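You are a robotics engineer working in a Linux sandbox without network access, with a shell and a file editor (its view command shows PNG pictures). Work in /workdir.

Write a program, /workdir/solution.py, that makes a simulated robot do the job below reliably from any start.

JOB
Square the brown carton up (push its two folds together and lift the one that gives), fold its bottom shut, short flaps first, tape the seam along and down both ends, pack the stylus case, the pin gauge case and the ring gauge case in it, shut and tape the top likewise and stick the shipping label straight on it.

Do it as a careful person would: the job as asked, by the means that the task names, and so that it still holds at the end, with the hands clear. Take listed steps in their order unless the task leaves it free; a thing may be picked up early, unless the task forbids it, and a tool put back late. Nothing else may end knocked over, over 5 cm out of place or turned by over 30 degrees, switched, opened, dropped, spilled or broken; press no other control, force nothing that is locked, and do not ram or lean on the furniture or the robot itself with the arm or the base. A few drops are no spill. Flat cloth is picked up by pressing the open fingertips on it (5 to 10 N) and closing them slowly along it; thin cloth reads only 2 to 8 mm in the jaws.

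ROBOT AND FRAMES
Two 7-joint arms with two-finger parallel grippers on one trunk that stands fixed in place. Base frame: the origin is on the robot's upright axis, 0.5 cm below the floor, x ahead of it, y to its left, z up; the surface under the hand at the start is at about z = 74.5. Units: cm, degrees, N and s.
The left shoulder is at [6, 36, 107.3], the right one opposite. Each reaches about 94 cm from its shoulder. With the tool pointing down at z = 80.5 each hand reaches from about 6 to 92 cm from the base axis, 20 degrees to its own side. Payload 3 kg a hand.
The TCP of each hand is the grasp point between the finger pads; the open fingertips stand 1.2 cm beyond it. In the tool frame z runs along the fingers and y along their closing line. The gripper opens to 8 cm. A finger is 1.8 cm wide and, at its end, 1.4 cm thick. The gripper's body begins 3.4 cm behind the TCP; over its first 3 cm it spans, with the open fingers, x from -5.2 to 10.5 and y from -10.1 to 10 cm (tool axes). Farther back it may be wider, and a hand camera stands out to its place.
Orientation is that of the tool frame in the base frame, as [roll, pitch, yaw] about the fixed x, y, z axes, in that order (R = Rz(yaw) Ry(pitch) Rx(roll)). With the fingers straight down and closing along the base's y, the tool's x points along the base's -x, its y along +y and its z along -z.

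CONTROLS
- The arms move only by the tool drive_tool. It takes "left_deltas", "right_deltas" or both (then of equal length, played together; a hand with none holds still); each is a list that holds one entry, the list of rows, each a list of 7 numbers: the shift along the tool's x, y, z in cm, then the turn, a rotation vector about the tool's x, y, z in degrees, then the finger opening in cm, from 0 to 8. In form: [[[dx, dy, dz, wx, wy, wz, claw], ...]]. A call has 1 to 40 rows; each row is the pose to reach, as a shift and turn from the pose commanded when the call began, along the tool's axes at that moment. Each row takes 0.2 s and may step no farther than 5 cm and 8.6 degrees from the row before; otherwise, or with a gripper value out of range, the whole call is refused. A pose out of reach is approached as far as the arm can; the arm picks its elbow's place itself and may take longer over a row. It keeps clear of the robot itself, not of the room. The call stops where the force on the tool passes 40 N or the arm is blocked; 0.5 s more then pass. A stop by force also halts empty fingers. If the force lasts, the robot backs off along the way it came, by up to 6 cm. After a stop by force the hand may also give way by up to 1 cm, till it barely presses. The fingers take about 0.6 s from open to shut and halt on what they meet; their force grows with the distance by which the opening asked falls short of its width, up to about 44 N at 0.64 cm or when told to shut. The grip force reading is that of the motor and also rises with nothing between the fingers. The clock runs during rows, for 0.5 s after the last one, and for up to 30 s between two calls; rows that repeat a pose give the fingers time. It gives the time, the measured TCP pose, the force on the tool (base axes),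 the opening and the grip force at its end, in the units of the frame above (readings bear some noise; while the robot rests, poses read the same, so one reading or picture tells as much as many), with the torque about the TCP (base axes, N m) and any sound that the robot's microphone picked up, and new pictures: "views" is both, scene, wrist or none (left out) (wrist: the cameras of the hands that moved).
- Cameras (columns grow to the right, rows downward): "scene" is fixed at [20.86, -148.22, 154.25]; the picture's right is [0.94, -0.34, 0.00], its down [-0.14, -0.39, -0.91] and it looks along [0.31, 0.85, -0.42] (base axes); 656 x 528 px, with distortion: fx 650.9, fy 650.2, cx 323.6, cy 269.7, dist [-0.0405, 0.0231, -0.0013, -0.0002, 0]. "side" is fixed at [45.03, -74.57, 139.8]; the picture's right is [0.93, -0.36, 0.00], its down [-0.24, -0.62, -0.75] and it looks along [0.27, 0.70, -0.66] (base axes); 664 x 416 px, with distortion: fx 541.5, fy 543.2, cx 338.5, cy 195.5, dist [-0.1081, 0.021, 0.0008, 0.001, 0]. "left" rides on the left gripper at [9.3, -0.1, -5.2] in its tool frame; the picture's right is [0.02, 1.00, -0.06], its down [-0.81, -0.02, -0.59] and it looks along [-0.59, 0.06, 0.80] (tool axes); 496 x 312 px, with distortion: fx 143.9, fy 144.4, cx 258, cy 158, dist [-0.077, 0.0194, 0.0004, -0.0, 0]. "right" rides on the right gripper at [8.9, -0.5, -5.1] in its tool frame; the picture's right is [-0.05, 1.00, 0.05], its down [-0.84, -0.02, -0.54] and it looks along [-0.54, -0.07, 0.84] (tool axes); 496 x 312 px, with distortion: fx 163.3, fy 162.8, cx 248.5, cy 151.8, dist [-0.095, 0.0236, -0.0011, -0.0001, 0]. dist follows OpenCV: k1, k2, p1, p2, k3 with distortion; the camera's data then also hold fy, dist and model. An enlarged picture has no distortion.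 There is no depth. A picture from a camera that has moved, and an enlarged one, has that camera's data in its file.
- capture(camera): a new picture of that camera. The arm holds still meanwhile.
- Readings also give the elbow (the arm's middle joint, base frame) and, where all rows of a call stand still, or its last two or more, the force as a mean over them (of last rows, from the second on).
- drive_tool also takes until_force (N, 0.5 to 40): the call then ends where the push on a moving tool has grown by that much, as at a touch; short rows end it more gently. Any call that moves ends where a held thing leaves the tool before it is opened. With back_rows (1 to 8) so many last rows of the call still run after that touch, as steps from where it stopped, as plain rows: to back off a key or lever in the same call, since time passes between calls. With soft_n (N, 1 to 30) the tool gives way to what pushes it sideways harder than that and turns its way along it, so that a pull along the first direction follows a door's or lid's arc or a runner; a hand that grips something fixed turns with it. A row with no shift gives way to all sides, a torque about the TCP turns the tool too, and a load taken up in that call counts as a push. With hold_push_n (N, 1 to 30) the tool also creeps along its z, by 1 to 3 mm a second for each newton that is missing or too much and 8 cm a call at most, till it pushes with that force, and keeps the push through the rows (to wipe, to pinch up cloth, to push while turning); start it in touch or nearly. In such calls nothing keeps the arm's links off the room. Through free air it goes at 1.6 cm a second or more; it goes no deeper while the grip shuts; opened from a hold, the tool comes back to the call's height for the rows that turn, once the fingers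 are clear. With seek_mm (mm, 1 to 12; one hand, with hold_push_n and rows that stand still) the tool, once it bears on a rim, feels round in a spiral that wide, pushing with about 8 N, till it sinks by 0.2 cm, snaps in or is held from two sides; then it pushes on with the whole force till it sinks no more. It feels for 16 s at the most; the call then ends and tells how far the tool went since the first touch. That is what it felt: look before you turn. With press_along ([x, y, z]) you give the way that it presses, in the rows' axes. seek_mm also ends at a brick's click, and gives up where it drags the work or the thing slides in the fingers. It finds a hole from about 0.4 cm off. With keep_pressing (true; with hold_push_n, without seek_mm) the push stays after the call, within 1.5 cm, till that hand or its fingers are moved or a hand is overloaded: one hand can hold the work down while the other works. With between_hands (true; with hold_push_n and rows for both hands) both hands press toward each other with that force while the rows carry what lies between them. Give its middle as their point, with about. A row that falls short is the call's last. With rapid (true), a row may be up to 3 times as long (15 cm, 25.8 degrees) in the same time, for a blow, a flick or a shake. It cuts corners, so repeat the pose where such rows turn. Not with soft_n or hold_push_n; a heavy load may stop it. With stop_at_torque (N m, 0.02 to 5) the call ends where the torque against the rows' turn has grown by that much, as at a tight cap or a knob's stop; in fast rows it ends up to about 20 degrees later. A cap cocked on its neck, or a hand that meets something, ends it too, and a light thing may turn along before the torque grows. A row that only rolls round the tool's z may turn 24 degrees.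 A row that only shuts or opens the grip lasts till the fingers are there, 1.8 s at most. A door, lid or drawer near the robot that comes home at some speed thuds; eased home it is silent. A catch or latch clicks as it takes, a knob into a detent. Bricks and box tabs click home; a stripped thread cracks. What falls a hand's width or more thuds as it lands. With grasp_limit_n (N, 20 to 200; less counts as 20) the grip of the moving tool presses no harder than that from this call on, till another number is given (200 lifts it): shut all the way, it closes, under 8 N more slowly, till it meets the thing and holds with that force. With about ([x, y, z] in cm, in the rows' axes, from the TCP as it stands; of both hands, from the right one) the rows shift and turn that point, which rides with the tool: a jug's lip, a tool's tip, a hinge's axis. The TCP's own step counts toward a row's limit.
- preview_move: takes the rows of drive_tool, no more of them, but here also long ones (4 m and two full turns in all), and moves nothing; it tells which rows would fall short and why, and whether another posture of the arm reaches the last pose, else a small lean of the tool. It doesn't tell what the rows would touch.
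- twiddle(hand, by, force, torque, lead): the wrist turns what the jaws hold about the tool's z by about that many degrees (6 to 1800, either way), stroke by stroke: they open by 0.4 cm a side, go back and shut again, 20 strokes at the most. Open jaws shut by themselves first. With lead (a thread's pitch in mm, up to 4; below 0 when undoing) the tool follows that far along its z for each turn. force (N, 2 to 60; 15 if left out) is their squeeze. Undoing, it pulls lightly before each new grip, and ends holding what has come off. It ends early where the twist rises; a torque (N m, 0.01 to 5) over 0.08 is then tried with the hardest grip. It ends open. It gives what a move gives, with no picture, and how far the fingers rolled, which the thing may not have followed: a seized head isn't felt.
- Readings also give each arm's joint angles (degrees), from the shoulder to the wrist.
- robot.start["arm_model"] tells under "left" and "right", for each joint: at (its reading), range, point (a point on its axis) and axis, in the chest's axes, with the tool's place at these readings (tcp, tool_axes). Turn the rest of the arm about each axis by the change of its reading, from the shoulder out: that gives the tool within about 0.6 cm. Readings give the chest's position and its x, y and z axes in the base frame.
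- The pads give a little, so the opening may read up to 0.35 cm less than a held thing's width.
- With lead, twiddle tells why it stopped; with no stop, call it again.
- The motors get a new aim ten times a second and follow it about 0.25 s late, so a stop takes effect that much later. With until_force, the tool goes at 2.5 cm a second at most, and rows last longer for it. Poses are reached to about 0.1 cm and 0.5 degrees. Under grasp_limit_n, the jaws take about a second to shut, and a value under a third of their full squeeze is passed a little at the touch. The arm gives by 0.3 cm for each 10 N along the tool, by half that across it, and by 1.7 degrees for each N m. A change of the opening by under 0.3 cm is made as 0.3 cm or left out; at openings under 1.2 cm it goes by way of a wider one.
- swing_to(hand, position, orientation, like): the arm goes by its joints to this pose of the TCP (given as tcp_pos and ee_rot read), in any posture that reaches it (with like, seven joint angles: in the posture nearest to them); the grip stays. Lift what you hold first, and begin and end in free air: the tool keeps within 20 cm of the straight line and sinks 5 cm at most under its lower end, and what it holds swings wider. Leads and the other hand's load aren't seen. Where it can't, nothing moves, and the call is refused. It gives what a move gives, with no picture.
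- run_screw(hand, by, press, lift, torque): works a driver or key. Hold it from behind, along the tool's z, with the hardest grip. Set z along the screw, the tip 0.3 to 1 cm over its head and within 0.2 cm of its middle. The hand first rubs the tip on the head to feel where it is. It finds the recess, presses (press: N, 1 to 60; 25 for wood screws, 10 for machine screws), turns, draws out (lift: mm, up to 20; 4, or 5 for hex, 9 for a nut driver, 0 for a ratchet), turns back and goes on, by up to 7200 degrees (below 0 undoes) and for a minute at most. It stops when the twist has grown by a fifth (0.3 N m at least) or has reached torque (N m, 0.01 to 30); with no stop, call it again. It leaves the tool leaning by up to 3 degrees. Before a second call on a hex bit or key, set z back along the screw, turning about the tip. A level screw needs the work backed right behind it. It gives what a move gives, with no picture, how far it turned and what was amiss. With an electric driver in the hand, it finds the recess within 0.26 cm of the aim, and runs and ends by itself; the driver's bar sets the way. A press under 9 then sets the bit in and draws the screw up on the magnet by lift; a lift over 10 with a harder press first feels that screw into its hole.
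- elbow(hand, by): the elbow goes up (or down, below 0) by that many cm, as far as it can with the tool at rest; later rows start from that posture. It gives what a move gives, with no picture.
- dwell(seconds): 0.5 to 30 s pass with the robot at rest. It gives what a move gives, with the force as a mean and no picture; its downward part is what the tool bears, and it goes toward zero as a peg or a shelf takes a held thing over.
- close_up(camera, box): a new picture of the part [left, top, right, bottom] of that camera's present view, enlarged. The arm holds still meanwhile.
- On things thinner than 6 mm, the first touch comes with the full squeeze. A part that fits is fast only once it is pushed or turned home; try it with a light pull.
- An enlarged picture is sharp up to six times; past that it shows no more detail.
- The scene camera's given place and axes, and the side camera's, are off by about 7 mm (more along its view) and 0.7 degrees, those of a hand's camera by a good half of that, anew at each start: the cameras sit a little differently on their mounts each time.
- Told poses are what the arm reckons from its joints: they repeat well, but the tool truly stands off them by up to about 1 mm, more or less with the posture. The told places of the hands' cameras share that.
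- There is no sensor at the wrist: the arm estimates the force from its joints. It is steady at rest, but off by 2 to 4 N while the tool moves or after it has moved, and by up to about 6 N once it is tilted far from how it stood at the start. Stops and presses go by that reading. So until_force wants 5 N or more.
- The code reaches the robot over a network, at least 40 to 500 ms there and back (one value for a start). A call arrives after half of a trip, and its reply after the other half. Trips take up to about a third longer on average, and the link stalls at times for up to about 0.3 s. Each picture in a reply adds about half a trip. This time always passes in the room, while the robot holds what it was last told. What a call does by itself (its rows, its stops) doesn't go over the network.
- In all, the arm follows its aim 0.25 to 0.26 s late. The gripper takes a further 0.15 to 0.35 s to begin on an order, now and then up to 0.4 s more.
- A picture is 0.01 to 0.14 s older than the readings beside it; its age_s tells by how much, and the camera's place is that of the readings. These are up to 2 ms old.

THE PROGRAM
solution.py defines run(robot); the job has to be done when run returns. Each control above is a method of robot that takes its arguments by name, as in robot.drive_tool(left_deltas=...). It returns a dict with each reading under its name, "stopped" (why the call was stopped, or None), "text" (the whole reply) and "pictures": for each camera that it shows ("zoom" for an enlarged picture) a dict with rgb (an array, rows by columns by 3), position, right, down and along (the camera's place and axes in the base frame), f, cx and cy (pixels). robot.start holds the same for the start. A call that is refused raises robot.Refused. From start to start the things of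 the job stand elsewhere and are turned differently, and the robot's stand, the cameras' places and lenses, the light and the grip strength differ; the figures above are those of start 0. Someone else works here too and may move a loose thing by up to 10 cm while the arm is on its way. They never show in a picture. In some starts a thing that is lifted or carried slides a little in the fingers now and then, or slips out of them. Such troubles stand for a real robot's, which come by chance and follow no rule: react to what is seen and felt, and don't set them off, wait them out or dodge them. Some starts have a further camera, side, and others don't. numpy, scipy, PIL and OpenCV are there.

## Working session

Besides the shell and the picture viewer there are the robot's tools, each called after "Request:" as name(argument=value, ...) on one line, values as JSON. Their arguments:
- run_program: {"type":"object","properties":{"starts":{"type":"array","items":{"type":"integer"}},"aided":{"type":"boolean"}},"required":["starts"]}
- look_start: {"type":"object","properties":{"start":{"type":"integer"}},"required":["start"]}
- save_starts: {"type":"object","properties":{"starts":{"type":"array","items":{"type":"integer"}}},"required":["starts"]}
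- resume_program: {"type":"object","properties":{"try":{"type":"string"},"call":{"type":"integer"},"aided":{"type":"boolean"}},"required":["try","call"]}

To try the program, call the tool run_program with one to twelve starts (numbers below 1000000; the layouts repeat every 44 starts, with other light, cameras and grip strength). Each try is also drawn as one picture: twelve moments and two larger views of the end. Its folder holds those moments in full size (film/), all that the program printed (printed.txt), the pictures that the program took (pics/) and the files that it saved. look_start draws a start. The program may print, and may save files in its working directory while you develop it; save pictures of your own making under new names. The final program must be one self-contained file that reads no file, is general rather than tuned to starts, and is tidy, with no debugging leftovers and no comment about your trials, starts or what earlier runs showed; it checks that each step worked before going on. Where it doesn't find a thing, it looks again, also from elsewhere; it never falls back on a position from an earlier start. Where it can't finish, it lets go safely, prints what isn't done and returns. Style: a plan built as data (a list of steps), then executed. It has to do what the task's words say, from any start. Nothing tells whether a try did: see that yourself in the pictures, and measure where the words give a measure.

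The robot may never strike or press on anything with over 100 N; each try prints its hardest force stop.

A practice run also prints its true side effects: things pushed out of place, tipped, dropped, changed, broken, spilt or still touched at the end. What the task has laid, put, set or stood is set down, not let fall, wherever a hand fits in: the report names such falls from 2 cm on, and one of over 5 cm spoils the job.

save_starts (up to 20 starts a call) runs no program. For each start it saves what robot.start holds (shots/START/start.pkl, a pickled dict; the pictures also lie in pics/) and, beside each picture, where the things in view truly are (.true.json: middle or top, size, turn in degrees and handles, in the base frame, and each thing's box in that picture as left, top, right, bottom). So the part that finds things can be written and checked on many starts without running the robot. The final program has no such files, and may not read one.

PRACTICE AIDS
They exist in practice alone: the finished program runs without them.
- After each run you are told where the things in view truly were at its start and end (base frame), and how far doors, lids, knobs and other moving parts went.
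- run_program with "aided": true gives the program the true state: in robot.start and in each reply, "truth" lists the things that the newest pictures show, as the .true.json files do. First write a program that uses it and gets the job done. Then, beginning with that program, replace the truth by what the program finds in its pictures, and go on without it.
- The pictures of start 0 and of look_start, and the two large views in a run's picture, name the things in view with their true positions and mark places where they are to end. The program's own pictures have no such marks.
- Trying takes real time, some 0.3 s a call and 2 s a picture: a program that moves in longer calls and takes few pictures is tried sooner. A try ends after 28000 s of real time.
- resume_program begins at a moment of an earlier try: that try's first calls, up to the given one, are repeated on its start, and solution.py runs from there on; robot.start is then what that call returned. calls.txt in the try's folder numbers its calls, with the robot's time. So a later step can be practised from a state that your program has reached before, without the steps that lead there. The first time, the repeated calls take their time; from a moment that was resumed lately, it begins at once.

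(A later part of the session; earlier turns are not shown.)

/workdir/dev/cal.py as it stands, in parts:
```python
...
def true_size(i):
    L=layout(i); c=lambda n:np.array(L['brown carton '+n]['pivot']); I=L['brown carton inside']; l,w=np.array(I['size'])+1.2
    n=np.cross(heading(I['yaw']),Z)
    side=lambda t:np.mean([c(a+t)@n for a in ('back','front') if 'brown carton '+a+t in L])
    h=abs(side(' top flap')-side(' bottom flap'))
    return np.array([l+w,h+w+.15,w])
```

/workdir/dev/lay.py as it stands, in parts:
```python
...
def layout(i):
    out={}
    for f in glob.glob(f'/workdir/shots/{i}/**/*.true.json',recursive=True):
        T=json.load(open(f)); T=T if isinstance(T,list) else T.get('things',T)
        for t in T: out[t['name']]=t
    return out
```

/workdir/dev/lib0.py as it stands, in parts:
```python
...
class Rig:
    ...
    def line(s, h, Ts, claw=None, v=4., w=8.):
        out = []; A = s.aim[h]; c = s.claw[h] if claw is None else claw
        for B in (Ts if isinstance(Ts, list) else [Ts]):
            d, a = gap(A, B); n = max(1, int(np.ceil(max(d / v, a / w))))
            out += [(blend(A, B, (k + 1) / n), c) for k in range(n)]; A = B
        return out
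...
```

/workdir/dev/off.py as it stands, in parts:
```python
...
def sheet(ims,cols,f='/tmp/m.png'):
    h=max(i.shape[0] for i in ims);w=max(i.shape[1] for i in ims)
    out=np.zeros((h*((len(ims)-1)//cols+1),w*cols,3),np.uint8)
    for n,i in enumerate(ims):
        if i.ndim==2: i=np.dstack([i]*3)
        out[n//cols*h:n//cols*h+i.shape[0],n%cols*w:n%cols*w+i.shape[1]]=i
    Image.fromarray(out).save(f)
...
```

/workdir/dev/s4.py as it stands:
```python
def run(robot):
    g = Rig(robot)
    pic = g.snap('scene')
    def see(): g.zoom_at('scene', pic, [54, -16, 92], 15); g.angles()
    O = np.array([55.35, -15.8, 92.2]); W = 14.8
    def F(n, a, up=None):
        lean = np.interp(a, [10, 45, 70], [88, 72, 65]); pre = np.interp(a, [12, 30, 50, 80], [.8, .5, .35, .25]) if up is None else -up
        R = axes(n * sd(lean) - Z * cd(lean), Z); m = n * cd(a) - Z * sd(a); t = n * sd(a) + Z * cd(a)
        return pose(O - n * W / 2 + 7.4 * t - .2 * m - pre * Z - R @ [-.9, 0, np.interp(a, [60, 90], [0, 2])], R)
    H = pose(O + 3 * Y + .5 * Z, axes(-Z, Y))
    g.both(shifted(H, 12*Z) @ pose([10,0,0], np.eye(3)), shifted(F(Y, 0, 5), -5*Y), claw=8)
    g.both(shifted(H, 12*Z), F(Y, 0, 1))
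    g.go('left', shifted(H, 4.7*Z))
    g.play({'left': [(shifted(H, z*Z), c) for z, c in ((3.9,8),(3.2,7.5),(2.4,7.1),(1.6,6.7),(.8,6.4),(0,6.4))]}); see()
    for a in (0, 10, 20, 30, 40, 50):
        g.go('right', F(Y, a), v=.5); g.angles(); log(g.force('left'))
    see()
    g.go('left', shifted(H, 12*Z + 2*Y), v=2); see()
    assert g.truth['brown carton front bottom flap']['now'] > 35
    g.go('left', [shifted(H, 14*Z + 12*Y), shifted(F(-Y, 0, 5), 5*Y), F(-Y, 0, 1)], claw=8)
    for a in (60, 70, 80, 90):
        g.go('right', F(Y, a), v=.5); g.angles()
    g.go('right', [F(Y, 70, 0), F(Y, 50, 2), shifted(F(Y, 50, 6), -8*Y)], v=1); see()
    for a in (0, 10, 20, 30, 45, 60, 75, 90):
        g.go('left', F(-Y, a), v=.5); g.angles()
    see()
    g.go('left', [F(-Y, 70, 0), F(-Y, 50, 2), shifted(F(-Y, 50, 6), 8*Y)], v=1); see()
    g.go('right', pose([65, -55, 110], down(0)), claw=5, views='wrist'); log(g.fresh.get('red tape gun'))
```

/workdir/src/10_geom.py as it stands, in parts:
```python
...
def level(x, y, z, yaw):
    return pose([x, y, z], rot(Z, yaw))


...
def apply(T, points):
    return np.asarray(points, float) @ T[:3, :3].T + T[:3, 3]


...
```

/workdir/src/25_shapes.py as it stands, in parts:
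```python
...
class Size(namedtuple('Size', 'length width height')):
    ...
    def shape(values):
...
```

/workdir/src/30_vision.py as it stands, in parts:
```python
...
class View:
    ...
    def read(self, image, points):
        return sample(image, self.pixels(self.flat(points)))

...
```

```bash
cd /workdir && cat src/45_ways.py
```

```text
# ---------------------------------------------------------------- the hands' stations, in the carton's frame

TAIL = 5  # how far the tape runs down each end


def placed(frame, stations):
    """Stations (pose, opening) of a frame, in the base frame."""
    if isinstance(stations, dict):
        return {hand: placed(frame, way) for hand, way in stations.items()}
    if isinstance(stations, list):
        return [placed(frame, station) for station in stations]
    return frame @ stations[0], stations[1]


def moved(station, by):
    return shifted(station[0], by), station[1]


def touching(turn, point, push):
    """The pose in which the fingertips' foremost edge pushes on a point."""
    edge = turn @ [.7 * np.sign(round(turn[:, 0] @ push, 6)), 0, 1]
    return pose(point - .2 * push - edge, turn)


def eyeing(target, yaw, slant, distance):
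    """The pose whose camera looks at a target along a yaw, slanted out of the vertical."""
    turn = rot(Z, yaw) @ rot(Y, 34 - slant) @ down(0)
    return pose(target - distance * (heading(yaw) * sin(slant) - Z * cos(slant)) - turn @ [9, 0, -5], turn)


def stop_fold(size, squeeze, corner=0):
    """The left fingers as a stop for the lower fold. The carton only buckles open if they meet its very middle."""
    height, lean = (np.interp(corner, (12, 60, 76), run) for run in ((.5, .9, 2.2), (10, 20, 27)))
    turn = rot(Y, -lean) @ down(0)
    return pose([squeeze - (size.length + size.width) / 2, 0, height] - turn @ [-.75, 0, 1.05], turn), 4


def lift_fold(size, corner, offset):
    """The edge of the right hand's outer pad on the fold that gives."""
    lean, opening = np.interp(corner, (12, 56, 76), (10, 24, 11)), np.interp(corner, (12, 64), (8, 4))
    fold = np.array([(size.length - size.width) / 2 + size.width * cos(corner), 0, .4 + size.width * sin(corner)])
    turn = axes(-X * sin(lean) - Z * cos(lean), -Y)
    return pose(fold + offset - turn @ [0, -opening / 2, FINGERTIP], turn), opening


def raise_tube(size, corner, tilt, lift):
    """The right hand on a short bottom flap of the carton while that is tipped upright."""
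    across = heading(corner)
    pinch = pose((size.length / 2 + .2 / sin(corner)) * X + 2.7 * across + (size.tube - 1.1) * Z,
                 axes(-Z - across, -across))
    return shifted(tipped(size, corner, tilt) @ pinch, lift * Z)


def push_short(size, rim, hand, bend, off=0.):
    """One fingertip rolls on a short flap, the other stands round the sharp corner so that the carton can't turn away.

    The fingertip bears beside the flap's middle until the carton is square, and nearer to it from then on.
    At the top of the carton, which is square already, both fingertips bear on the flap."""
    inward, opening = -SIDE[hand] * X, size.width / 2 - 1.5 + np.clip(off - 1.2, 0, 1.5)
    along, push = inward * sin(bend) + Z * cos(bend), inward * cos(bend) - Z * sin(bend)
    turn = leaning(inward, 68)
    aside, yaw = (2.2, np.interp(bend, (17, 40), (10, -1))) if rim > size.height + 1 else (-opening / 2, 0)
    hinge = (rim - .4) * Z + SIDE[hand] * ([size.length / 2 + .2, aside, 0] + opening / 2 * heading(90 + yaw))
    edge = hinge + 3.2 * along - (.4 + off + 1.4 * sin(max(22 - bend, 0))) * push
    return pose(edge - turn @ [-.7, 0, 1], rot(Z, yaw) @ turn), opening


def hold_down(span, flap, rest, last, side):
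    """The way of a hand whose two fingertips follow the edges of two facing flaps down from their rest.

    Where the edges stand farther apart than the fingertips, one of them is brought in first."""
    def edge(y, bend):
        return y * (span / 2 + .2) * Y + rot(X, y * bend) @ [0, .2 * y, flap - .1] - .45 * Z

    def gap(first, second):
        return edge(side, first) - edge(-side, second)

    def astride(first, second):
        across = gap(first, second)
        return pose(edge(side, first) - across / 2, axes(side * np.cross(across, X), -X)) @ pose(-FINGERTIP * Z)
    ahead = next((bend for bend in np.arange(rest, 75) if np.linalg.norm(gap(bend, rest)) < 9.1), 75)
    poised = shifted(astride(ahead, rest), -edge(side, ahead))
    bends = [(max(bend, ahead), bend) for bend in rest + (last - rest) * np.linspace(0, 1, 32) ** 2]
    gaps = np.linalg.norm([gap(*pair) for pair in bends], axis=1)
    return ([(pose(edge(side, bend), rot(X, -6 * side)) @ poised, 8) for bend in np.linspace(rest - 2, ahead, 6)]
            + [(astride(*pair), opening) for pair, opening in zip(bends, np.clip(8 + gaps - gaps[0], 1.5, 8))])


def hold_shorts(size, rim):
    return placed(level(0, size.width / 2 - 4.2, rim - .4, -90), hold_down(size.length, size.flap, 54, 95, -1))


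def hold_longs(size, rim, rest=40):
    return placed(pose([1.8 - size.length / 2, 0, rim]), hold_down(size.width, size.flap, rest, 90, 1))


def ride_long(size, rim, hand, bend, off=None):
    """A hand's fingers lying on a long flap's edge. They bear down on it, which keeps the carton from tipping."""
    inward = -SIDE[hand] * Y
    along, push = inward * sin(bend) + Z * cos(bend), inward * cos(bend) - Z * sin(bend)
    turn = leaning(inward, np.interp(bend, (10, 45, 70, 90), (86, 72, 62, 46)))
    off = -np.interp(bend, (12, 30, 50, 80), (.8, .5, .3, .2)) if off is None else off
    point = -(size.width / 2 + .2) * inward + (rim + off) * Z + size.flap * along - .2 * push
    return pose(point - turn @ [-.9, 0, .2], turn), 8


def roll_tape(grasp, x, z, tilt):
    """The right hand with the gun upright over the seam and the middle of its roller at x and z."""
    turn = rot(Y, tilt) @ np.column_stack([-Z, X, -Y])
    return pose([x, 0, z] - turn @ ROLLER, turn) @ grasp, 0


def show_gun(size, grasp):
    """The gun upright beside the carton, clear of its flaps."""
    return moved(roll_tape(grasp, 0, size.tube + 3, 0), -12 * Y)


def tape_course(size, rim):
    """The roller's course as (x, z, tilt): up the far wall, along the seam, down the near wall and to the cut.

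    It just clears each face; how far it has to be pressed on is felt."""
    end = size.length / 2 + .4
    far, above, near = end + 1.25, rim + 1.5, -end - 1.5
    return {'start': [(far + 2, rim + 4, 2), (far + 2, rim - TAIL, 2), (far, rim - TAIL, 2)],
            'up': [(far, rim - .2, 2)],
            'onto': [(far - .6, above, -3), (end - 2.2, above, -11)],
            'first': [(end - 3.5, above, -11)],
            'along': [(.9 - end, above, -11)],
            'round': [(-end - .3, above, -25), (near - .4, rim + .6, -58), (near - .6, rim - .8, -65), (near, rim - .8, -65)],
            'down': [(near, rim - TAIL, -65)],
            'cut': [(near, rim - TAIL, tilt) for tilt in (-55, -45, -32)],
            'off': [(near - 3.5, rim - TAIL, -32), (near - 3.5, rim + 4, -32)]}


def steady(size, rim):
    """The left hand just over a long flap, leaning so far that the gun passes its camera."""
    return touching(leaning(-Y, 62), np.array([1, size.width / 2 - 1, rim + .3]), -Z), 7


def hold_label(tilt):
    """The left hand on the label's free end, which is bent up; in the label's frame."""
    return pose(-1.9 * X, axes(X * cos(tilt) - Z * sin(tilt), Y)) @ pose(-3.4 * Z)


def peel_label(*shifts):
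    return [shifted(hold_label(35), [along, 0, up]) for along, up in shifts]


def label_place(size):
    """The label lies along the seam, mostly on the right flap and so near the end that the hand can hang over it."""
    return pose([min(9.1 - size.length / 2, 0), 4.9 - size.width / 2, size.height + .15])


def lay_label():
    """The left hand lets the hanging label down on its far edge and sinks round that edge."""
    laid = hold_label(38)
    arc = [5.7 * X + np.interp(slope, (12, 35), (10.55, 10.95)) * (Z * sin(slope) - X * cos(slope)) for slope in (49, 40, 30, 20)]
    return [(pose(place, laid[:3, :3]), 0) for place in (arc[0] + 3 * Z, *arc, laid[:3, 3])]


def pin_label():
    """The right hand just over the label's edge, leaning so far that it passes under the left one."""
    return touching(leaning(heading(105), 65), np.array([2.5, -2.7, .3]), -Z), 0


def roll_over(size, hand, turn, roll, lift, off):
    """The hands astride two opposite corners, while the carton is turned and rolled about that diagonal.

    Only the pads hold on the card, and on a corner they touch it however the fingers are tilted."""
    corner, inward = np.array([size.length / 2 + .4, size.width / 2 + .4, 0]), -SIDE[hand] * heading(45)
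    tilt, height = (np.interp(roll, (0, 180), run) for run in ((35, -20), (size.flap + 1.8, size.height - 1.3)))
    fingers = axes(inward * cos(tilt) - Z * sin(tilt), -Z)
    hold = pose(SIDE[hand] * corner + (1.5 - off - .85 * abs(sin(tilt))) * inward - FINGERTIP * fingers[:, 2], fingers)
    return pose((height + lift) * Z, rot(Z, turn) @ rot(corner, roll)) @ hold, 3


def top_flap(size, hand, long):
    """The frame of the hinge of the short or long top flap that a hand works on; its x points outward."""
    outward = SIDE[hand] * (-Y if long else X)
    return pose((size[long] / 2 + .2) * outward + (size.height + .4 * long - .2) * Z, rot(Z, bearing(outward)))


def spread_flap(size, hand, long, flare, off=0.):
    """The fingertips inside a top flap, bending it outward."""
    push, _, along = rot(Y, flare).T
    point = (size.flap - 1.8) * along - (.2 + off) * push
    return top_flap(size, hand, long) @ touching(rot(Y, 20) @ down(180), point, push), 5


def gather_flap(size, hand, long, flare, off=0.):
    """Nearly upright fingers on the edge of a spread flap. From beneath they would lift the carton instead."""
    lean, overlap = np.interp(flare, (-25, 10, 40, 75), (22, 8, 8, 22)), np.interp(flare, (30, 70), (1.5, 2.3))
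    turn = rot(Y, lean) @ down(180)
    edge = size.flap * rot(Y, flare)[:, 2] - overlap * rot(Y, min(flare, lean))[:, 2] + (.2 + off) * X
    return top_flap(size, hand, long) @ pose(edge - turn @ [-.9, 0, FINGERTIP], turn), 5


def berths(size, name, scale, grasp):
    """The two poses, facing either way, in which a hand brings a case nearest to its place on the carton's floor.

    The cases lie across the carton in a row. The gripper is too long to enter, but tilted it dips in with one end."""
    gap = min((size.length - scale * sum(WIDTHS[case] for case in CASES) - 1) / 2, 3)
    length, width, height = np.multiply(CASES[name], scale)
    end = size.length / 2 - gap - width / 2
    x = {STYLI: end, PINS: -end, RING: scale * (WIDTHS[PINS] - WIDTHS[STYLI]) / 2}[name]
    points = np.r_[apply(grasp, hand_points(width + .7)), KINDS[name].shape(np.array([0, 0, 0, 0, scale]))[0]]
    across = np.linspace(-1, 1, 5) * max((size.width - length) / 2 - 1.2, 0)
    for yaw in (90, -90):
        frames = np.array([pose([x, y, 0], rot(X, hang) @ rot(Y, roll) @ rot(Z, yaw))
                           for y, hang, roll in product(across, range(-33, 34, 3), range(-21, 22, 3))])
        swept = spread(frames, points)
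        out = abs(swept[..., :2]) - np.divide(size[:2], 2) + .2
        below = np.where(out > 0, size.height + np.array([0, .4]) + .1 * np.minimum(out, size.flap), FLOOR).max(-1)
        lifts = (below - swept[..., 2]).max(1)
        yield shifted(frames[lifts.argmin()], lifts.min() * Z) @ grasp


# What a stage of the work needs: the hands' stations, the points that loads sweep, those that have to be on the
# bench, the spots (x, y, yaw) to choose from, further points where no case may lie, and how little and how far an
# arm may be stretched.
Needs = namedtuple('Needs', 'stations swept footing spots room reach', defaults=[np.zeros((0, 3)), (27, 66)])


def spots_at(first_yaw, last_yaw):
    return block(range(40, 78, 2), range(-40, 21, 2), range(first_yaw, last_yaw + 1, 6))


def needs_to_open(size):
    half, stand = (size.length + size.width) / 2, pose([(cos(57) - 1) * size.width / 2, 0, 0])
    footing = block(np.linspace(-half, half, 18), np.linspace(-size.tube / 2, size.tube / 2, 13), (0,))
    return Needs({LEFT: [stop_fold(size, -2), stop_fold(size, 0, 60), stop_fold(size, -3, 76)],
                  RIGHT: [lift_fold(size, 2, 2 * X), lift_fold(size, 64, X), lift_fold(size, 130, -Z)]
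                  + [(stand @ raise_tube(size, 57, tilt, 0) @ pose(-3 * Z), 3) for tilt in (90, 45, 0)]},
                 np.r_[footing, block((-half - 4,), np.linspace(-12, 12, 13), (4,))], footing * .85, spots_at(-122, -50))


def footing_of(size, margin=0.):
    return block(np.linspace(-1, 1, 12), np.linspace(-1, 1, 9), (0,)) * [size.length / 2 + margin, size.width / 2 + margin, 0]


def needs_for_shorts(size, rim):
    stations = {hand: [push_short(size, rim, hand, 0, 4), push_short(size, rim, hand, 110)] for hand in HANDS}
    return Needs(stations, footing_of(size, 3), footing_of(size, 3), spots_at(60, 108))


def needs_to_seal(size, rim, grasp):
    course = [station for part in tape_course(size, rim).values() for station in (part[0], part[-1])]
    taping = [roll_tape(grasp, *station) for station in course]
    stations = {hand: [ride_long(size, rim, hand, bend) for bend in (0, 90)] for hand in HANDS}
    stations[LEFT] += [hold_shorts(size, rim)[-1], hold_longs(size, rim)[-1], steady(size, rim)]
    stations[RIGHT] += taping
    for hand in HANDS if rim > size.height + 1 else ():
        stations[hand] += [roll_over(size, hand, *step) for step in ((0, 0, 0, 3.5), (40, 90, 10, 0), (30, 180, 0, 3.5))]
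    gun = np.concatenate([apply(T @ inverse(grasp), np.concatenate(GUN_PARTS)) for T, _ in taping])
    spots = spots_at(-6, 18)
    x, y, yaw = spots.T
    arms_pass = (x >= 52) & (np.maximum(yaw - 22, -16) <= y) & (y <= 2)
    return Needs(stations, np.r_[footing_of(size, 3), gun], footing_of(size, 4), spots[arms_pass], reach=(21, 68))


def needs_to_pack(size):
    stations = {hand: [station for long in (0, 1) for station in (
        spread_flap(size, hand, long, 0), spread_flap(size, hand, long, 140), gather_flap(size, hand, long, 80, 2))]
        for hand in HANDS}
    stations[LEFT] += [(pose([x, 0, 18], down(90)), 0) for x in (-8, 8)]
    room = np.concatenate([drum(x, 0, size.width + 5, (0,)) for x in (-3, 3)] + [footing_of(size, 5)])
    return Needs(stations, footing_of(size, 5), footing_of(size, 2), spots_at(114, 150), room)


def needs_to_label(size, label):
    """Spots from which the carton doesn't block the way to the label on its feeder."""
    stations = placed(label_place(size), {LEFT: lay_label(), RIGHT: [pin_label(), moved(pin_label(), [2, -12, 3])]})
    hand = lowest(sweep((label @ T, 3) for T in peel_label((-4, -1.3), (0, -1.3))))
    spots = spots_at(-18, 18)
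    gaps = [np.max(abs(apply(inverse(level(x, y, label[2, 3] - FEEDER_TOP, yaw)), hand)) - np.multiply(size, [.5, .5, 1]), 1).min()
            for x, y, yaw in spots]
    return Needs(stations, footing_of(size, 1), footing_of(size, 2), spots[(np.array(gaps) > 3.5) & (spots[:, 0] >= 48)])
```

```bash
cd /workdir && cat src/50_bench.py src/20_rig.py
```

```text
# ---------------------------------------------------------------- room on the bench

def cells(points):
    return tuple(np.clip(np.int32(points[..., k] - AREA[0, 0, k] + .5), 0, AREA.shape[k] - 1) for k in (0, 1))


def lowest(points):
    """The lowest of the points over each patch of ground."""
    points = points[np.argsort(points[:, 2])]
    return points[np.unique(np.floor(points[:, :2] / 1.5), axis=0, return_index=True)[1]]


def sweep(stations):
    return np.concatenate([apply(T, hand_points(opening)) for T, opening in stations])


def strain(hand, tools, shortest, longest):
    """By how much the worst of some poses is too near to the shoulder or too far from it."""
    lengths = stretch(hand, tools)
    return np.maximum(np.maximum(shortest - lengths, lengths - longest), 0).max(-1)


class Bench:
    """What stands where on the bench, and where there is room to work."""

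    def __init__(self, z, edge, leaflet, clutter, things):
        self.z, self.edge, self.clutter, self.things = z, edge, clutter, things
        frame, half = leaflet
        self.leaflet = [apply(frame, block((0, 4), (-half, half), (k - 1.5, k))) for k in np.arange(1.5, 29, 1.5)]
        self.clutter &= self.heights(self.bulk(things), 6) <= z

    def bulk(self, names):
        return [body for name in names for body in KINDS[name].bulk(self.things[name])]

    def fixtures(self):
        return self.leaflet + self.bulk(name for name in self.things if name not in CASES)

    def cases(self):
        return [name for name in CASES if name in self.things]

    def heights(self, bodies, margin):
        """How high the bodies reach within a margin of each cm of the area."""
        tops = np.zeros(AREA.shape[:2], np.float32)
        for body in sorted(bodies, key=lambda body: body[:, 2].max()):
            hull = cv2.convexHull(np.int32((body - AREA[0, 0])[:, 1::-1] * 16))
            cv2.fillConvexPoly(tops, hull, float(body[:, 2].max()), shift=4)
        return cv2.dilate(tops, cv2.getStructuringElement(cv2.MORPH_ELLIPSE, (2 * margin + 1,) * 2))

    def crowding(self, bodies, points, margins=(1, 2, 4)):
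        """For each set of points, the share of the margins round the bodies that it enters."""
        at = cells(points)
        return np.mean([(self.heights(bodies, m)[at] + m / 2 > points[..., 2]).any(-1) for m in margins], 0)

    def overhang(self, points):
        return np.maximum(self.edge[1] - points @ self.edge[0], 0).max(-1)

    def trouble(self, points, room):
        """What it costs to sweep each set of points: fixtures must stay clear, cases in the room have to be set aside."""
        return (40 * self.crowding(self.fixtures(), points) ** 3
                + sum(4 * self.crowding(self.bulk([name]), room, (2, 2, 2, 4)) for name in self.cases()))

    def in_the_way(self, points):
        return [name for name in self.cases() if self.crowding(self.bulk([name]), points, (2,))]

    def spot(self, needs, present, symmetry):
        """The best (x, y, yaw) for a stage of the work, and the points that the stage sweeps there."""
        spots = needs.spots.copy()
        frames = np.array([level(x, y, self.z, yaw) for x, y, yaw in spots])
        costs = (((spots[:, 2] - spots[:, 2].mean()) / 25) ** 2 + ((spots[:, 1] + 10) / 20) ** 2
                 + 4 * self.overhang(spread(frames, needs.footing)))
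        spots[:, 2] = present[2] + wrap(spots[:, 2] - present[2], symmetry)
        effort = np.linalg.norm((spots - present) / [1, 1, 5], axis=1)
        spots[effort < 1.6] = present
        costs += .08 * effort + (effort >= 1.6)
        for hand, stations in needs.stations.items():
            costs += strain(hand, frames[:, None] @ np.array([T for T, _ in stations]), *needs.reach) ** 2 / 2
        points = lowest(np.r_[needs.swept, sweep(needs.stations[LEFT] + needs.stations[RIGHT])])
        few, room = np.argsort(costs)[:1500], np.r_[points, needs.room]
        costs = costs[few] + self.trouble(spread(frames[few], points), spread(frames[few], room))
        x, y, yaw = best = spots[few[costs.argmin()]]
        self.cost = costs.min()  # dev
        return best, apply(level(x, y, self.z, yaw), room)

    def route(self, start, goal, footing):
        """Frames that slide a footing from one (x, y, yaw) to another, if need be turning it on a third spot."""
        def steps(*stops):
            return np.concatenate([np.linspace(a, b, 9)[1:] for a, b in zip(stops, stops[1:])])
        routes = [steps(*np.linspace(start, goal, 4))]
        for via in (start + goal)[:2] / 2 + block(range(-15, 16, 3), range(-18, 19, 3), (0,))[:, :2]:
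            routes.append(steps(start, np.r_[via, start[2]], np.r_[via, goal[2]], goal))
        routes = np.array(routes)
        frames = np.array([[level(x, y, self.z, yaw) for x, y, yaw in route] for route in routes])
        points = spread(frames[:, 1:], footing).reshape(len(routes), -1, 3)
        costs = (.1 * np.linalg.norm(np.diff(routes[..., :2], axis=1), axis=2).sum(1) + self.trouble(points, points)
                 + 40 * (self.heights(self.fixtures(), 0)[cells(points)] > self.z).sum(1) ** .5
                 + 4 * self.overhang(frames[..., :3, 3] - 9 * self.edge[0]))
        return list(frames[costs.argmin()]), points[costs.argmin()]

    def free_places(self, swept, bodies):
        """Places for a case on bare bench or mat, clear of swept points and bodies, each with its room."""
        taken = self.clutter | (self.heights(self.fixtures() + bodies, 2) > 0) | (AREA @ self.edge[0] < self.edge[1])
        low = np.zeros_like(taken)
        low[cells(swept[swept[:, 2] < self.z + 7])] = True
        room, distance = ndimage.distance_transform_edt(~taken), ndimage.distance_transform_edt(~low)
        free = ((room >= 7) & (distance >= 10))[::2, ::2]
        return AREA[::2, ::2][free] + self.z * Z, (np.minimum(room, 10) + np.minimum(distance, 24) / 3)[::2, ::2][free]


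# ---------------------------------------------------------------- the robot

FINGERTIP = 1.2
SHOULDER = {hand: np.array([6, 36 * SIDE[hand], 107.3]) for hand in HANDS}
POSTURE = [0., 0., 0., 120., 0., 60., 0.]


def stretch(hand, tools):
    """How far the wrist is from the shoulder, for one tool pose or many."""
    along = tools[..., :3, 2]
    arm = tools[..., :3, 3] - 20.7 * along - SHOULDER[hand]
    return np.hypot((arm * along).sum(-1), np.linalg.norm(np.cross(arm, along), axis=-1) - 8.8)


def within(hand, T, longest):
    """A pose, drawn toward the shoulder until the arm is stretched no farther than that."""
    options = np.array([shifted(T, -by * heading(bearing(T[:3, 3] - SHOULDER[hand]))) for by in range(30)])
    return options[np.maximum(stretch(hand, options), longest).argmin()]


def rows(start, way):
    """A list of (pose, opening) as the rows that the robot takes."""
    steps = [(inverse(start) @ T, opening) for T, opening in way]
    return [[[float(v) for v in (*D[:3, 3], *Rotation.from_matrix(D[:3, :3]).as_rotvec(degrees=True), opening)]
             for D, opening in steps]]


class Rig:
    """The two hands and their cameras, driven by poses."""

    def __init__(self, robot):
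        self.robot, self.reading, self.heard = robot, robot.start, ''
        self.aim = {hand: self.tool(hand) for hand in HANDS}
        self.claw = {hand: 8. for hand in HANDS}
        self.eyes = {hand: {'mount': np.zeros(6)} for hand in HANDS}

    def tool(self, hand):
        turn = Rotation.from_euler('xyz', self.reading[hand + '_ee_rot'], degrees=True)
        return pose(self.reading[hand + '_tcp_pos'], turn.as_matrix())

    def force(self, hand):
        return np.array(self.reading[hand + '_contact_force'])

    def squeeze(self):
        """How hard the hands press toward each other."""
        return (self.force(LEFT) - self.force(RIGHT)) @ unit((self.tool(LEFT) - self.tool(RIGHT))[:3, 3]) / 2

    def opening(self, hand):
        return self.reading[hand + '_finger_gap']

    def call(self, control, **arguments):
        try:
            reply = getattr(self.robot, control)(**arguments)
        except self.robot.Refused as refusal:
            raise Failed(f'{control} was refused: {refusal}') from None
        if 'left_tcp_pos' in reply:
            self.reading = reply
            self.heard += ' '.join(line for line in reply['text'].splitlines() if line.startswith('heard'))
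        return reply

    def move(self, ways, speed=20, spin=42, **options):
        """Lead the hands in step through their stations, each a pose or (pose, opening).

        Speed is in cm/s and spin in degrees/s. Tells whether a touch that was asked for ended the move."""
        ways = {hand: way if isinstance(way, list) else [way] for hand, way in ways.items()}
        paths = {hand: [(self.aim[hand], self.claw[hand])] for hand in ways}
        for k in range(max(map(len, ways.values()))):
            legs = {}
            for hand, way in ways.items():
                start, opening = paths[hand][-1]
                goal = way[min(k, len(way) - 1)]
                legs[hand] = (start, *goal) if isinstance(goal, tuple) else (start, goal, opening)
            seconds = max(np.divide(apart(start, goal), (speed, spin)).max() for start, goal, _ in legs.values())
            count = max(int(np.ceil(seconds / .2)), 1)
            for hand, (start, goal, opening) in legs.items():
                paths[hand] += [(blend(start, goal, (n + 1) / count), opening) for n in range(count)]
        return self.follow({hand: path[1:] for hand, path in paths.items()}, options, jolts=int(speed < 8))

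    def follow(self, paths, options, jolts):
        """Play rows call by call, going on after so many jolts: card that snaps into place can stop a slow move."""
        while all(paths.values()):
            count = min([40] + [k for hand, path in paths.items() for k, (T, _) in enumerate(path[:40])
                                if apart(self.aim[hand], T)[1] > 165])
            try:
                if self.drive({hand: path[:count] for hand, path in paths.items()}, options):
                    return True
            except Jolt:
                misses = np.max([[sum(apart(self.aim[hand], T)) for T, _ in path[:count]] for hand, path in paths.items()], 0)
                if not jolts or misses.min() > 3:
                    raise
                return self.follow({hand: path[misses.argmin():] for hand, path in paths.items()}, options, jolts - 1)
            paths = {hand: path[count - 1:] if path[count:] else [] for hand, path in paths.items()}
        return False

    def drive(self, paths, options):
        deltas = {hand + '_deltas': rows(self.aim[hand], path) for hand, path in paths.items()}
        reply = self.call('drive_tool', **deltas, **options)
        stopped, short = reply['stopped'], False
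        for hand, path in paths.items():
            self.aim[hand], self.claw[hand] = path[-1]
            distance, angle = apart(self.aim[hand], self.tool(hand))
            beyond = f'{hand} hand out of reach' in reply['text']
            short |= beyond and (distance > 1.2 or angle > 6)
            if stopped or (distance > .35 or angle > 1.5) and (beyond or np.linalg.norm(self.force(hand)) < 4):
                self.aim[hand] = self.tool(hand)
        if stopped and 'as was asked' not in stopped:
            raise (Jolt if 'passed its limit' in stopped and 'other arm' not in stopped else Failed)(stopped)
        if short and not stopped:
            raise OutOfReach('a pose is out of reach')
        return bool(stopped)

    def shift(self, hand, by, speed=20, **options):
        return self.move({hand: shifted(self.aim[hand], by)}, speed, **options)

    def press(self, hand, way, force, step=.2, sound=None):
        """Creep along a direction until the push has grown by a force or a sound is heard. Gives the shift."""
        idle, self.heard = self.force(hand), ''
        for count in range(1, 11):
            self.shift(hand, step * way)
            if (idle - self.force(hand)) @ way > force or sound and sound in self.heard:
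                return count * step * way
        raise Failed(f'the {hand} hand feels nothing where it should')

    def wait(self, seconds):
        self.call('dwell', seconds=seconds)

    def grip(self, hand, opening, **options):
        self.move({hand: [(self.aim[hand], opening)] * 3}, **options)
        return self.opening(hand)

    def swing(self, hand, T):
        """Go to a pose by the joints, into the arm's easiest posture."""
        self.call('swing_to', hand=hand, position=T[:3, 3].tolist(), like=POSTURE,
                  orientation=Rotation.from_matrix(T[:3, :3]).as_euler('xyz', degrees=True).tolist())
        self.aim[hand] = self.tool(hand)

    def look(self, hand, at=None):
        """A picture of a hand's camera, enlarged round some points if they are given."""
        eye, tool = self.eyes[hand], self.tool(hand)
        if at is None:
            picture = self.call('capture', camera=hand)['pictures'][hand]
            eye['last'] = View(picture, self.tool(hand), self.opening(hand), eye)
            return eye['last']
        last = eye['last']
        pixels = last.pixels(last.flat(apply(last.tool @ inverse(tool), at)))
        size = np.array(last.clear.shape[::-1])
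        half = size * np.clip((np.ptp(pixels, axis=0) / size).max() * .75, 1 / 12, 1 / 2)
        middle = np.clip((pixels.min(0) + pixels.max(0)) / 2, half, size - half)
        box = np.r_[middle - half, middle + half].round().astype(int).tolist()
        return View(self.call('close_up', camera=hand, box=box)['pictures']['zoom'], tool, self.opening(hand), eye)
```

```bash
cd /workdir && cat src/25_shapes.py dev/off.py dev/cal.py build.py dev/dbg2.py; cat lg.sh sm.sh; ls; nproc
```

```text
# ---------------------------------------------------------------- shapes of the hand and the things

def hand_parts(opening):
    """Convex parts that enclose the fingers and the gripper's body, in the tool frame."""
    inner = opening / 2 - .4
    fingers = [np.r_[block((-1.3, 1.3), (s * inner, s * (inner + 2.2)), (1.7,)),
                     block((-1.6, 1.6), (s * inner, s * (inner + 3.8)), (-3.5,))] for s in (1, -1)]
    return fingers + [block((-3, 2.6), (-10.4, 10.4), (-3.2, -5))]


def hand_points(opening):
    """Points on the fingers, the gripper, its camera and the wrist, in the tool frame."""
    fingers = [block((-.9, .9), (-y, y), (z,)) for y, z in np.linspace((opening / 2 + 1.4, 1.2), (opening / 2 + 2.6, -2.7), 5)]
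    return np.concatenate([*fingers, block((-1.9, 1.9), np.linspace(-10.2, 10.2, 21), (-3.5,)),
                           block((-2.4, 2.4), (-10.2, -7, 7, 10.2), (-5, -7, -9)), block((-5.2,), (-2, 2), (-5, -9.5)),
                           block((4, 6), (0,), (-4.7,)), block((8, 10.5), (-1.2, 1.2), (-4, -6.4)),
                           drum(0, 0, 5.5, (-14, -20, -27))[::2]])


def skin(bodies):
    """Points spread through convex bodies."""
    return np.concatenate([np.linspace(body[:, None], body, 9).reshape(-1, 3) for body in bodies])


def flat_carton(values):
    """The flat carton. Its x runs from the fold that stays to the fold that gives."""
    x, y, yaw, z, length, breadth, width = values
    a, b, wall, rise = length / 2, breadth / 2, (breadth - width) / 2, .035 * width

    def slab(start, end, half, low, high, thickness=.4):
        return np.r_[block((start,), (-half, half), (low, low + thickness)), block((end,), (-half, half), (high, high + thickness))]
    parts = (slab(-a, a, wall, 0, rise, .8),
             slab(.35 - a, a - width - .35, b, 0, 0), slab(a - width + .35, a - .35, b - .45, 0, rise),
             slab(.35 - a, width - a - .35, b - .45, .4, rise + .4), slab(width - a + .35, a - .35, b, rise + .4, rise + .4))
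    return [apply(level(x, y, z, yaw), part) for part in parts]


class Size(namedtuple('Size', 'length width height')):
    """The carton's measures between its creases."""

    @property
    def flap(self):
        return self.width / 2 + .2

    @property
    def tube(self):
        return self.height + 2 * self.flap


FLOOR = .75  # the height of the carton's floor on its two layers of flaps


def open_carton(size, rim, lying=False):
    """The shape of the opened carton, its x along the seam and its upper flaps hinged at the height rim.

    Its values are x, y, yaw, z, the angle of its corners and the bends of the short and the long flaps."""
    def shape(values):
        x, y, yaw, z, corner, short, long = values
        along, across = size.length / 2 * X, size.width / 2 * heading(corner)
        walls, flaps, slab = [], [], block((-1, 1), (-1, 1), (0, 1))
        for side, (out, hinge, bend, drop) in product((1, -1), ((along, across, short, .4), (across, along, long, 0))):
            inward = -side * unit(out - unit(hinge) * (out @ unit(hinge)))
            foot = side * out - .2 * inward
            edges = [hinge - .35 * unit(hinge), .2 * (inward * cos(bend) - Z * sin(bend)),
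                     size.flap * (inward * sin(bend) + Z * cos(bend))]
            walls.append(foot + slab @ [hinge, .2 * inward, (rim if short else rim + size.flap - .2) * Z])
            flaps.append(foot + (rim - drop) * Z + slab @ edges)
        parts = [np.concatenate(walls)] + flaps * bool(short)
        frame = level(x, y, z, yaw) @ (tipped(size, corner, 90) if lying else np.eye(4))
        return [apply(frame, part) for part in parts]
    return shape


def tipped(size, corner, tilt):
    """The standing carton's frame when it is tipped about its seam and just touches the bench."""
    middle = size.tube / 2 * cos(tilt) + (size.width * sin(corner) / 2 + .4) * sin(tilt)
    return pose(middle * Z, rot(X, tilt)) @ pose(-size.tube / 2 * Z)


def rigid(*parts):
    """A shape with the values x, y, yaw, z and scale."""
    return lambda values: [apply(frame_of(values), part * values[4]) for part in parts]


def frame_of(values):
    return level(*values[[0, 1, 3, 2]])


def box(length, width, height):
    return rigid(block((-length / 2, length / 2), (-width / 2, width / 2), (0, height)))


# The tape gun lies on its side; its x runs from the middle of the handle to the head.
HANDLE = block((-6, 6.8), (-1.1, 1.1), (1.4, 4.4))
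ROLL = drum(12.8, 2.7, 5.5, (.5, 5.3))
ROLLER = np.array([23.4, -3.6, 2.9])
PLATE = np.r_[drum(*ROLLER[:2], .9, (0, .3)), block((7.2, 14.2), (-2, 4.4), (0, .3))]
GUN_PARTS = HANDLE, ROLL, PLATE, np.r_[drum(*ROLLER[:2], 1.3, (.5, 5.3)), block((15,), (-2.5, 0), (.5, 5.3))]


def gun_grasp(along=5, depth=2.6, droop=8):
    """The right hand's pose on the gun's handle."""
    return pose([along, 0, depth], down(0) @ rot(Y, -droop))


# What a thing looks like, after how many degrees it looks the same again, and the room it takes up.
Kind = namedtuple('Kind', 'shape colour symmetry bulk')
GUN, FEEDER, PINS, STYLI, RING = 'tape gun', 'label feeder', 'pin gauge case', 'stylus case', 'ring gauge case'
CASES = {STYLI: (10.8, 3.2, 2.55), PINS: (8.4, 4.5, 2.95), RING: (5.3, 5.3, 3.15)}
KINDS = {
    GUN: Kind(rigid(HANDLE, drum(12.8, 2.7, 3.7, (5.4,))), 'red', 360, rigid(*GUN_PARTS)),
    FEEDER: Kind(box(11.4, 11.4, 7.4), 'black', 90, box(13.5, 13.5, 7.6)),
    PINS: Kind(box(*CASES[PINS]), 'red', 180, box(*CASES[PINS])),
    STYLI: Kind(box(*CASES[STYLI]), 'blue', 180, box(*CASES[STYLI])),
    RING: Kind(box(*CASES[RING]), 'brown', 90, box(*CASES[RING])),
}
FEEDER_TOP = 7.55
LABEL = Kind(box(11.4, 7.6, .02), 'white', 180, None)
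WIDTHS = {GUN: 2.2, **{name: size[1] for name, size in CASES.items()}}
import sys,glob,json,pickle,time
sys.path.insert(0,'/workdir/dev')
from PIL import Image
import u
for f in sorted(glob.glob('/workdir/src/*.py')): exec(compile(open(f).read(),f,'exec'))
np.set_printoptions(precision=2,suppress=True,linewidth=200)
def start_view(i,h):
    s=pickle.load(open(f'/workdir/shots/{i}/start.pkl','rb'))
    T=pose(s[h+'_tcp_pos'],Rotation.from_euler('xyz',s[h+'_ee_rot'],degrees=True).as_matrix())
    v=View(s['pictures'][h],T,8,{'mount':np.zeros(6)})
    v.balance(block(range(40,85),range(-70,20),(74,)))
    return v
def draw(v,bodies,im=None,col=(0,255,0),k=1):
    im=cv2.resize(np.uint8(v.picture['rgb']*(.6+.4*v.clear[...,None])),None,fx=k,fy=k,interpolation=cv2.INTER_CUBIC) if im is None else im
    if bodies:
        a,b,s,n=outline(bodies,v);c=np.concatenate(bodies)
        for p in v.pixels(v.flat(c[a]+s*(c[b]-c[a]))):
            if abs(p).max()<5000: cv2.circle(im,tuple(int(x) for x in (p+.5)*k),1,col,-1)
    return im
def crop(v,im,P,k,size=160):
    p=(v.pixels(v.flat(P))+.5)*k;c=(p.min(0)+p.max(0))/2;r=np.ptp(p,axis=0).max()*.7
    s=size/2/r
    return cv2.warpAffine(im,np.array([[s,0,size/2-s*c[0]],[0,s,size/2-s*c[1]]]),(size,size))
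def sheet(ims,cols,f='/tmp/m.png'):
    h=max(i.shape[0] for i in ims);w=max(i.shape[1] for i in ims)
    out=np.zeros((h*((len(ims)-1)//cols+1),w*cols,3),np.uint8)
    for n,i in enumerate(ims):
        if i.ndim==2: i=np.dstack([i]*3)
        out[n//cols*h:n//cols*h+i.shape[0],n%cols*w:n%cols*w+i.shape[1]]=i
    Image.fromarray(out).save(f)
def rep(f):
    what,state,size,rim,prior,values,vs,truth=pickle.load(open(f,'rb')); views=[]
    for pic,tool,clear,eye in vs:
        v=View(pic,tool,0,eye); v.clear=np.float32(clear); views.append(v)
    return dict(what=what,state=state,size=size and Size(*size),rim=rim,prior=prior,values=values,views=views,truth=truth)
def state(run,k):
    d=min(glob.glob(f'/workdir/runs/{run}*'),key=len); st=pickle.load(open(f'{d}/state_{k}.pkl','rb'))[0]
    p=Packer.__new__(Packer); p.__dict__.update(st); p.size=Size(*p.size)
    b=Bench.__new__(Bench); b.__dict__=p.bench; p.bench=b
    return p
exec(open('/workdir/dev/off.py').read())
from lay import layout
def cam(p): return pose(p['position'],np.column_stack([p[k] for k in ('right','down','along')]))
def cal_views(run):
    d=min(glob.glob(f'/workdir/runs/{run}*'),key=len); r=rep(sorted(glob.glob(d+'/rep_*_carton.pkl'))[0]); out=[]
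    M={h:inverse(cam(v.picture))@v.tool for h,v in zip(HANDS,r['views'])}; eyes={h:dict(v.eye) for h,v in zip(HANDS,r['views'])}
    for f in sorted(glob.glob(d+'/pics/*.png')):
        h=f[:-4].split('_')[-1]
        if h in HANDS and '/000_' not in f and len(out)<12:
            p=u.load(f); out.append(View(p,cam(p)@M[h],8 if 4<=len(out)<8 else 0,eyes[h]))
    return out,r
def true_size(i):
    L=layout(i); c=lambda n:np.array(L['brown carton '+n]['pivot']); I=L['brown carton inside']; l,w=np.array(I['size'])+1.2
    n=np.cross(heading(I['yaw']),Z)
    side=lambda t:np.mean([c(a+t)@n for a in ('back','front') if 'brown carton '+a+t in L])
    h=abs(side(' top flap')-side(' bottom flap'))
    return np.array([l+w,h+w+.15,w])
#!/usr/bin/env python3
"""build.py final | [from=RUN:STEP] [last=N] [go] [keep]"""
import sys, glob, base64, pickle, py_compile
src = ''.join(open(f).read() for f in sorted(glob.glob('/workdir/src/*.py')))
opt = dict((a.split('=') + [1])[:2] for a in sys.argv[1:])
if 'final' in opt:
    src = src.replace("    def report(self, *_):\n        pass\n\n", "")
    src = ''.join(l for l in src.splitlines(True) if 'self.report(' not in l and '# dev' not in l)
else:
    state, first = '', 0
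    if 'from' in opt:
        r, first = opt['from'].split(':'); d = min(glob.glob(f'/workdir/runs/{r}*'), key=len); raw = open(f'{d}/state_{first}.pkl', 'rb').read()
        state = base64.b64encode(raw).decode(); print('resume', d, 'call', pickle.loads(raw)[-1])
    src += f"\nSTATE={state!r}\nFIRST={first};LAST={opt.get('last', 99)};STOP={'go' not in opt};KEEP={'keep' in opt}\n" + open('/workdir/dev/dbg.py').read() + open('/workdir/dev/dbg2.py').read()
open('/workdir/solution.py', 'w').write(src); py_compile.compile('/workdir/solution.py', doraise=True)
from PIL import Image
def report(self, what, score, values, shape, views):
    t = DBG['fresh'].get(what) or DBG['fresh'].get('red ' + what) or (what == 'carton' and self.state == 'standing' and DBG['fresh'].get('brown carton inside'))
    log(f'   {what} {score:.2f}', ' '.join(f'{v:.2f}' for v in values), *(['| true', t.get('centre', t.get('top')), t['yaw']] if t else []), angles() if what == 'carton' else '')
    if views: pickle.dump((what, self.state, self.size and tuple(self.size), self.rim, self.carton, values, [(v.picture, v.tool, v.clear > .5, {k: x for k, x in v.eye.items() if k != 'last'}) for v in views], dict(DBG['truth'])), open(f'rep_{views[-1].n:03d}_{what.split()[0]}.pkl', 'wb'))
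    for v in views:
        im = v.picture['rgb'].copy(); bodies = shape(values); c = np.concatenate(bodies)
        a, b, s, n = outline(bodies, v)
        for p in v.pixels(v.flat(c[a] + s * (c[b] - c[a]))):
            if abs(p).max() < 5000: cv2.circle(im, tuple(int(round(x)) for x in p), 1, (0, 255, 0), -1)
        Image.fromarray(im).save(f"fit_{v.n:03d}_{what.split()[0]}.jpg")
Worker.report = report
def dump(packer, k):
    rig = packer.rig; state = dict(packer.__dict__); del state['rig']
    eyes = {h: {a: b for a, b in e.items() if a != 'last'} for h, e in rig.eyes.items()}
    if state['bench']: state['bench'] = state['bench'].__dict__
    state['held'] = {h: tuple(l) for h, l in state['held'].items()}
    if state['size']: state['size'] = tuple(state['size'])
    pickle.dump((state, rig.aim, rig.claw, eyes, DBG['n']), open(f'state_{k}.pkl', 'wb'))
_init = Packer.__init__
def init(self, robot):
    _init(self, robot)
    if STATE:
        state, self.rig.aim, self.rig.claw, self.rig.eyes, DBG['n'] = pickle.loads(base64.b64decode(STATE))
        self.__dict__.update(state)
        for h in HANDS:
            if apart(self.rig.aim[h], self.rig.tool(h))[0] > 1.2: self.rig.aim[h], self.rig.claw[h] = self.rig.tool(h), round(self.rig.opening(h), 1)
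        self.held = {h: Load(*l) for h, l in self.held.items()}
        if self.size: self.size = Size(*self.size)
        if self.bench: b = Bench.__new__(Bench); b.__dict__ = self.bench; self.bench = b
Packer.__init__ = init
def peek(rig, p, r, cam='scene'):
    pic = DBG.get(cam) or DBG.setdefault(cam, rig.call('capture', camera=cam)['pictures'][cam])
    d = np.asarray(p) - pic['position']; z = d @ pic['along']; c = np.array([d @ pic['right'], d @ pic['down']]) / z * pic['f'] + [pic['cx'], pic['cy']]
    size = np.array(pic['rgb'].shape[1::-1]); half = size * min(pic['f'] * r / z / size[1], .5); c = np.clip(c, half, size - half)
    rig.call('close_up', camera=cam, box=[int(x) for x in np.r_[c - half, c + half]])
def wrapped(k, step):
    def action(packer, *a):
        if DBG.get('step') != k: dump(packer, k)
        DBG['step'] = k
        log(f"== {k} {step.what} (call {DBG['n']})")
        try: return step.action(packer, *a)
        except Exception as e:
            log('!!', repr(e)[:300] if isinstance(e, Failed) else traceback.format_exc()[-900:], [f'{f.name}:{f.lineno}' for f in traceback.extract_tb(e.__traceback__)][1:5])
            if packer.carton is not None: peek(packer.rig, packer.carton[[0, 1, 3]] + 10 * Z, 28)
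            if STOP: raise KeyboardInterrupt
            raise
    return step._replace(action=action)
PLAN = [wrapped(k, s) for k, s in enumerate(PLAN)][FIRST:LAST]
_run = run
def run(robot):
    packers = []
    def keep(self, robot): init(self, robot); packers.append(self)
    Packer.__init__ = keep
    try:
        _run(robot); dump(packers[0], DBG.get('step', 98) + 1); log(f"== end (call {DBG['n']})")
    except KeyboardInterrupt: pass
    except Exception: log('!! crash', traceback.format_exc()[-600:])
    if KEEP: pickle.dump(DBG, open('data.pkl', 'wb'))
#!/bin/bash
# lg.sh [run-prefix] [tail n] : log of a run + montage of its last fits/peeks in /tmp/m.png
D=$(ls -d /workdir/runs/${1}* | sort -V | tail -1); echo $D; tail -${2:-200} $D/log.txt | cut -c1-260; cat $D/printed.txt
#!/bin/bash
# sm.sh RUN [n] : per start the last step and the n lines before each failure
for D in $(ls -d /workdir/runs/$1* | sort -V); do echo "### $(basename $D): $(grep '^==' $D/log.txt | tail -1)"; grep -B${2:-3} '^!!' $D/log.txt | cut -c1-${3:-230}; done
__pycache__
build.py
dev
ex.sh
last.sh
lg.sh
mont.py
pics
runs
see.sh
shots
sm.sh
solution.py
src
start0
xp.sh
2
```

```bash
cd /workdir && cat dev/lay.py | head -30; python3 - <<'E'
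exec(open('dev/cal.py').read())
L=layout(26)
for k,v in L.items():
    if 'carton' not in k: print(k,{a:b for a,b in v.items() if a in('centre','top','size','yaw')})
E
```

```text
import json,glob
def layout(i):
    out={}
    for f in glob.glob(f'/workdir/shots/{i}/**/*.true.json',recursive=True):
        T=json.load(open(f)); T=T if isinstance(T,list) else T.get('things',T)
        for t in T: out[t['name']]=t
    return out
stylus case {'centre': [58.0, -3.1, 74.6], 'size': [11.5, 3.3, 2.7], 'yaw': 149.0}
pin gauge case {'centre': [74.2, -7.5, 74.8], 'size': [8.9, 4.7, 3.1], 'yaw': -27.0}
ring gauge case {'centre': [65.8, 9.9, 74.9], 'size': [5.6, 5.6, 3.3], 'yaw': -70.0}
shipping label {'centre': [77.6, 3.6, 80.8], 'size': [7.6, 11.4, 0.0], 'yaw': -94.0}
label feeder {'centre': [80.2, 3.5, 77.0], 'size': [12.0, 11.8, 7.5], 'yaw': -94.0}
```

```bash
cd /workdir && python3 - <<'E'
exec(open('dev/cal.py').read())
ims=[]
S=2.4
def P(p): return (int((60-p[1])*S),int((108-p[0])*S))
for i in range(40):
    L=layout(i); im=np.full((int(80*S),int(135*S),3),235,np.uint8)
    for x in range(40,101,20): cv2.line(im,P((x,-80)),P((x,60)),(200,200,200))
    for y in range(-60,61,20): cv2.line(im,P((20,y)),P((110,y)),(200,200,200) if y else (150,150,150))
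    def rect(c,size,yaw,col):
        q=apply(level(c[0],c[1],0,yaw),np.array([[-1,-1,0],[1,-1,0],[1,1,0],[-1,1,0]])*[size[0]/2,size[1]/2,0]); cv2.fillConvexPoly(im,np.int32([P(p) for p in q]),col)
    try:
        I=L['brown carton inside']; s=true_size(i)
        pv=np.array([v['pivot'] for k,v in L.items() if 'flap' in k and 'pivot' in v])
        rect(pv.mean(0),(s[0],s[1]),I['yaw'],(200,160,110))
    except Exception as e: print(i,e)
    for n,col in (('stylus case',(0,0,255)),('pin gauge case',(220,0,0)),('ring gauge case',(110,50,0)),('label feeder',(0,0,0)),('red tape gun',(255,100,100))):
        if n in L: t=L[n]; rect(t.get('centre',t.get('top')),t['size'],t['yaw'],col)
    cv2.putText(im,str(i),(4,16),0,.55,(0,0,0)); cv2.rectangle(im,(0,0),(im.shape[1]-1,im.shape[0]-1),(0,0,0)); ims.append(im)
sheet(ims,5)
E
```

```text
1 cannot convert float NaN to integer
32 cannot convert float NaN to integer
34 cannot convert float NaN to integer
numpy/_core/fromnumeric.py:3860: RuntimeWarning: Mean of empty slice.
  return _methods._mean(a, axis=axis, dtype=dtype,
numpy/_core/_methods.py:144: RuntimeWarning: invalid value encountered in scalar divide
  ret = ret.dtype.type(ret / rcount)
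```

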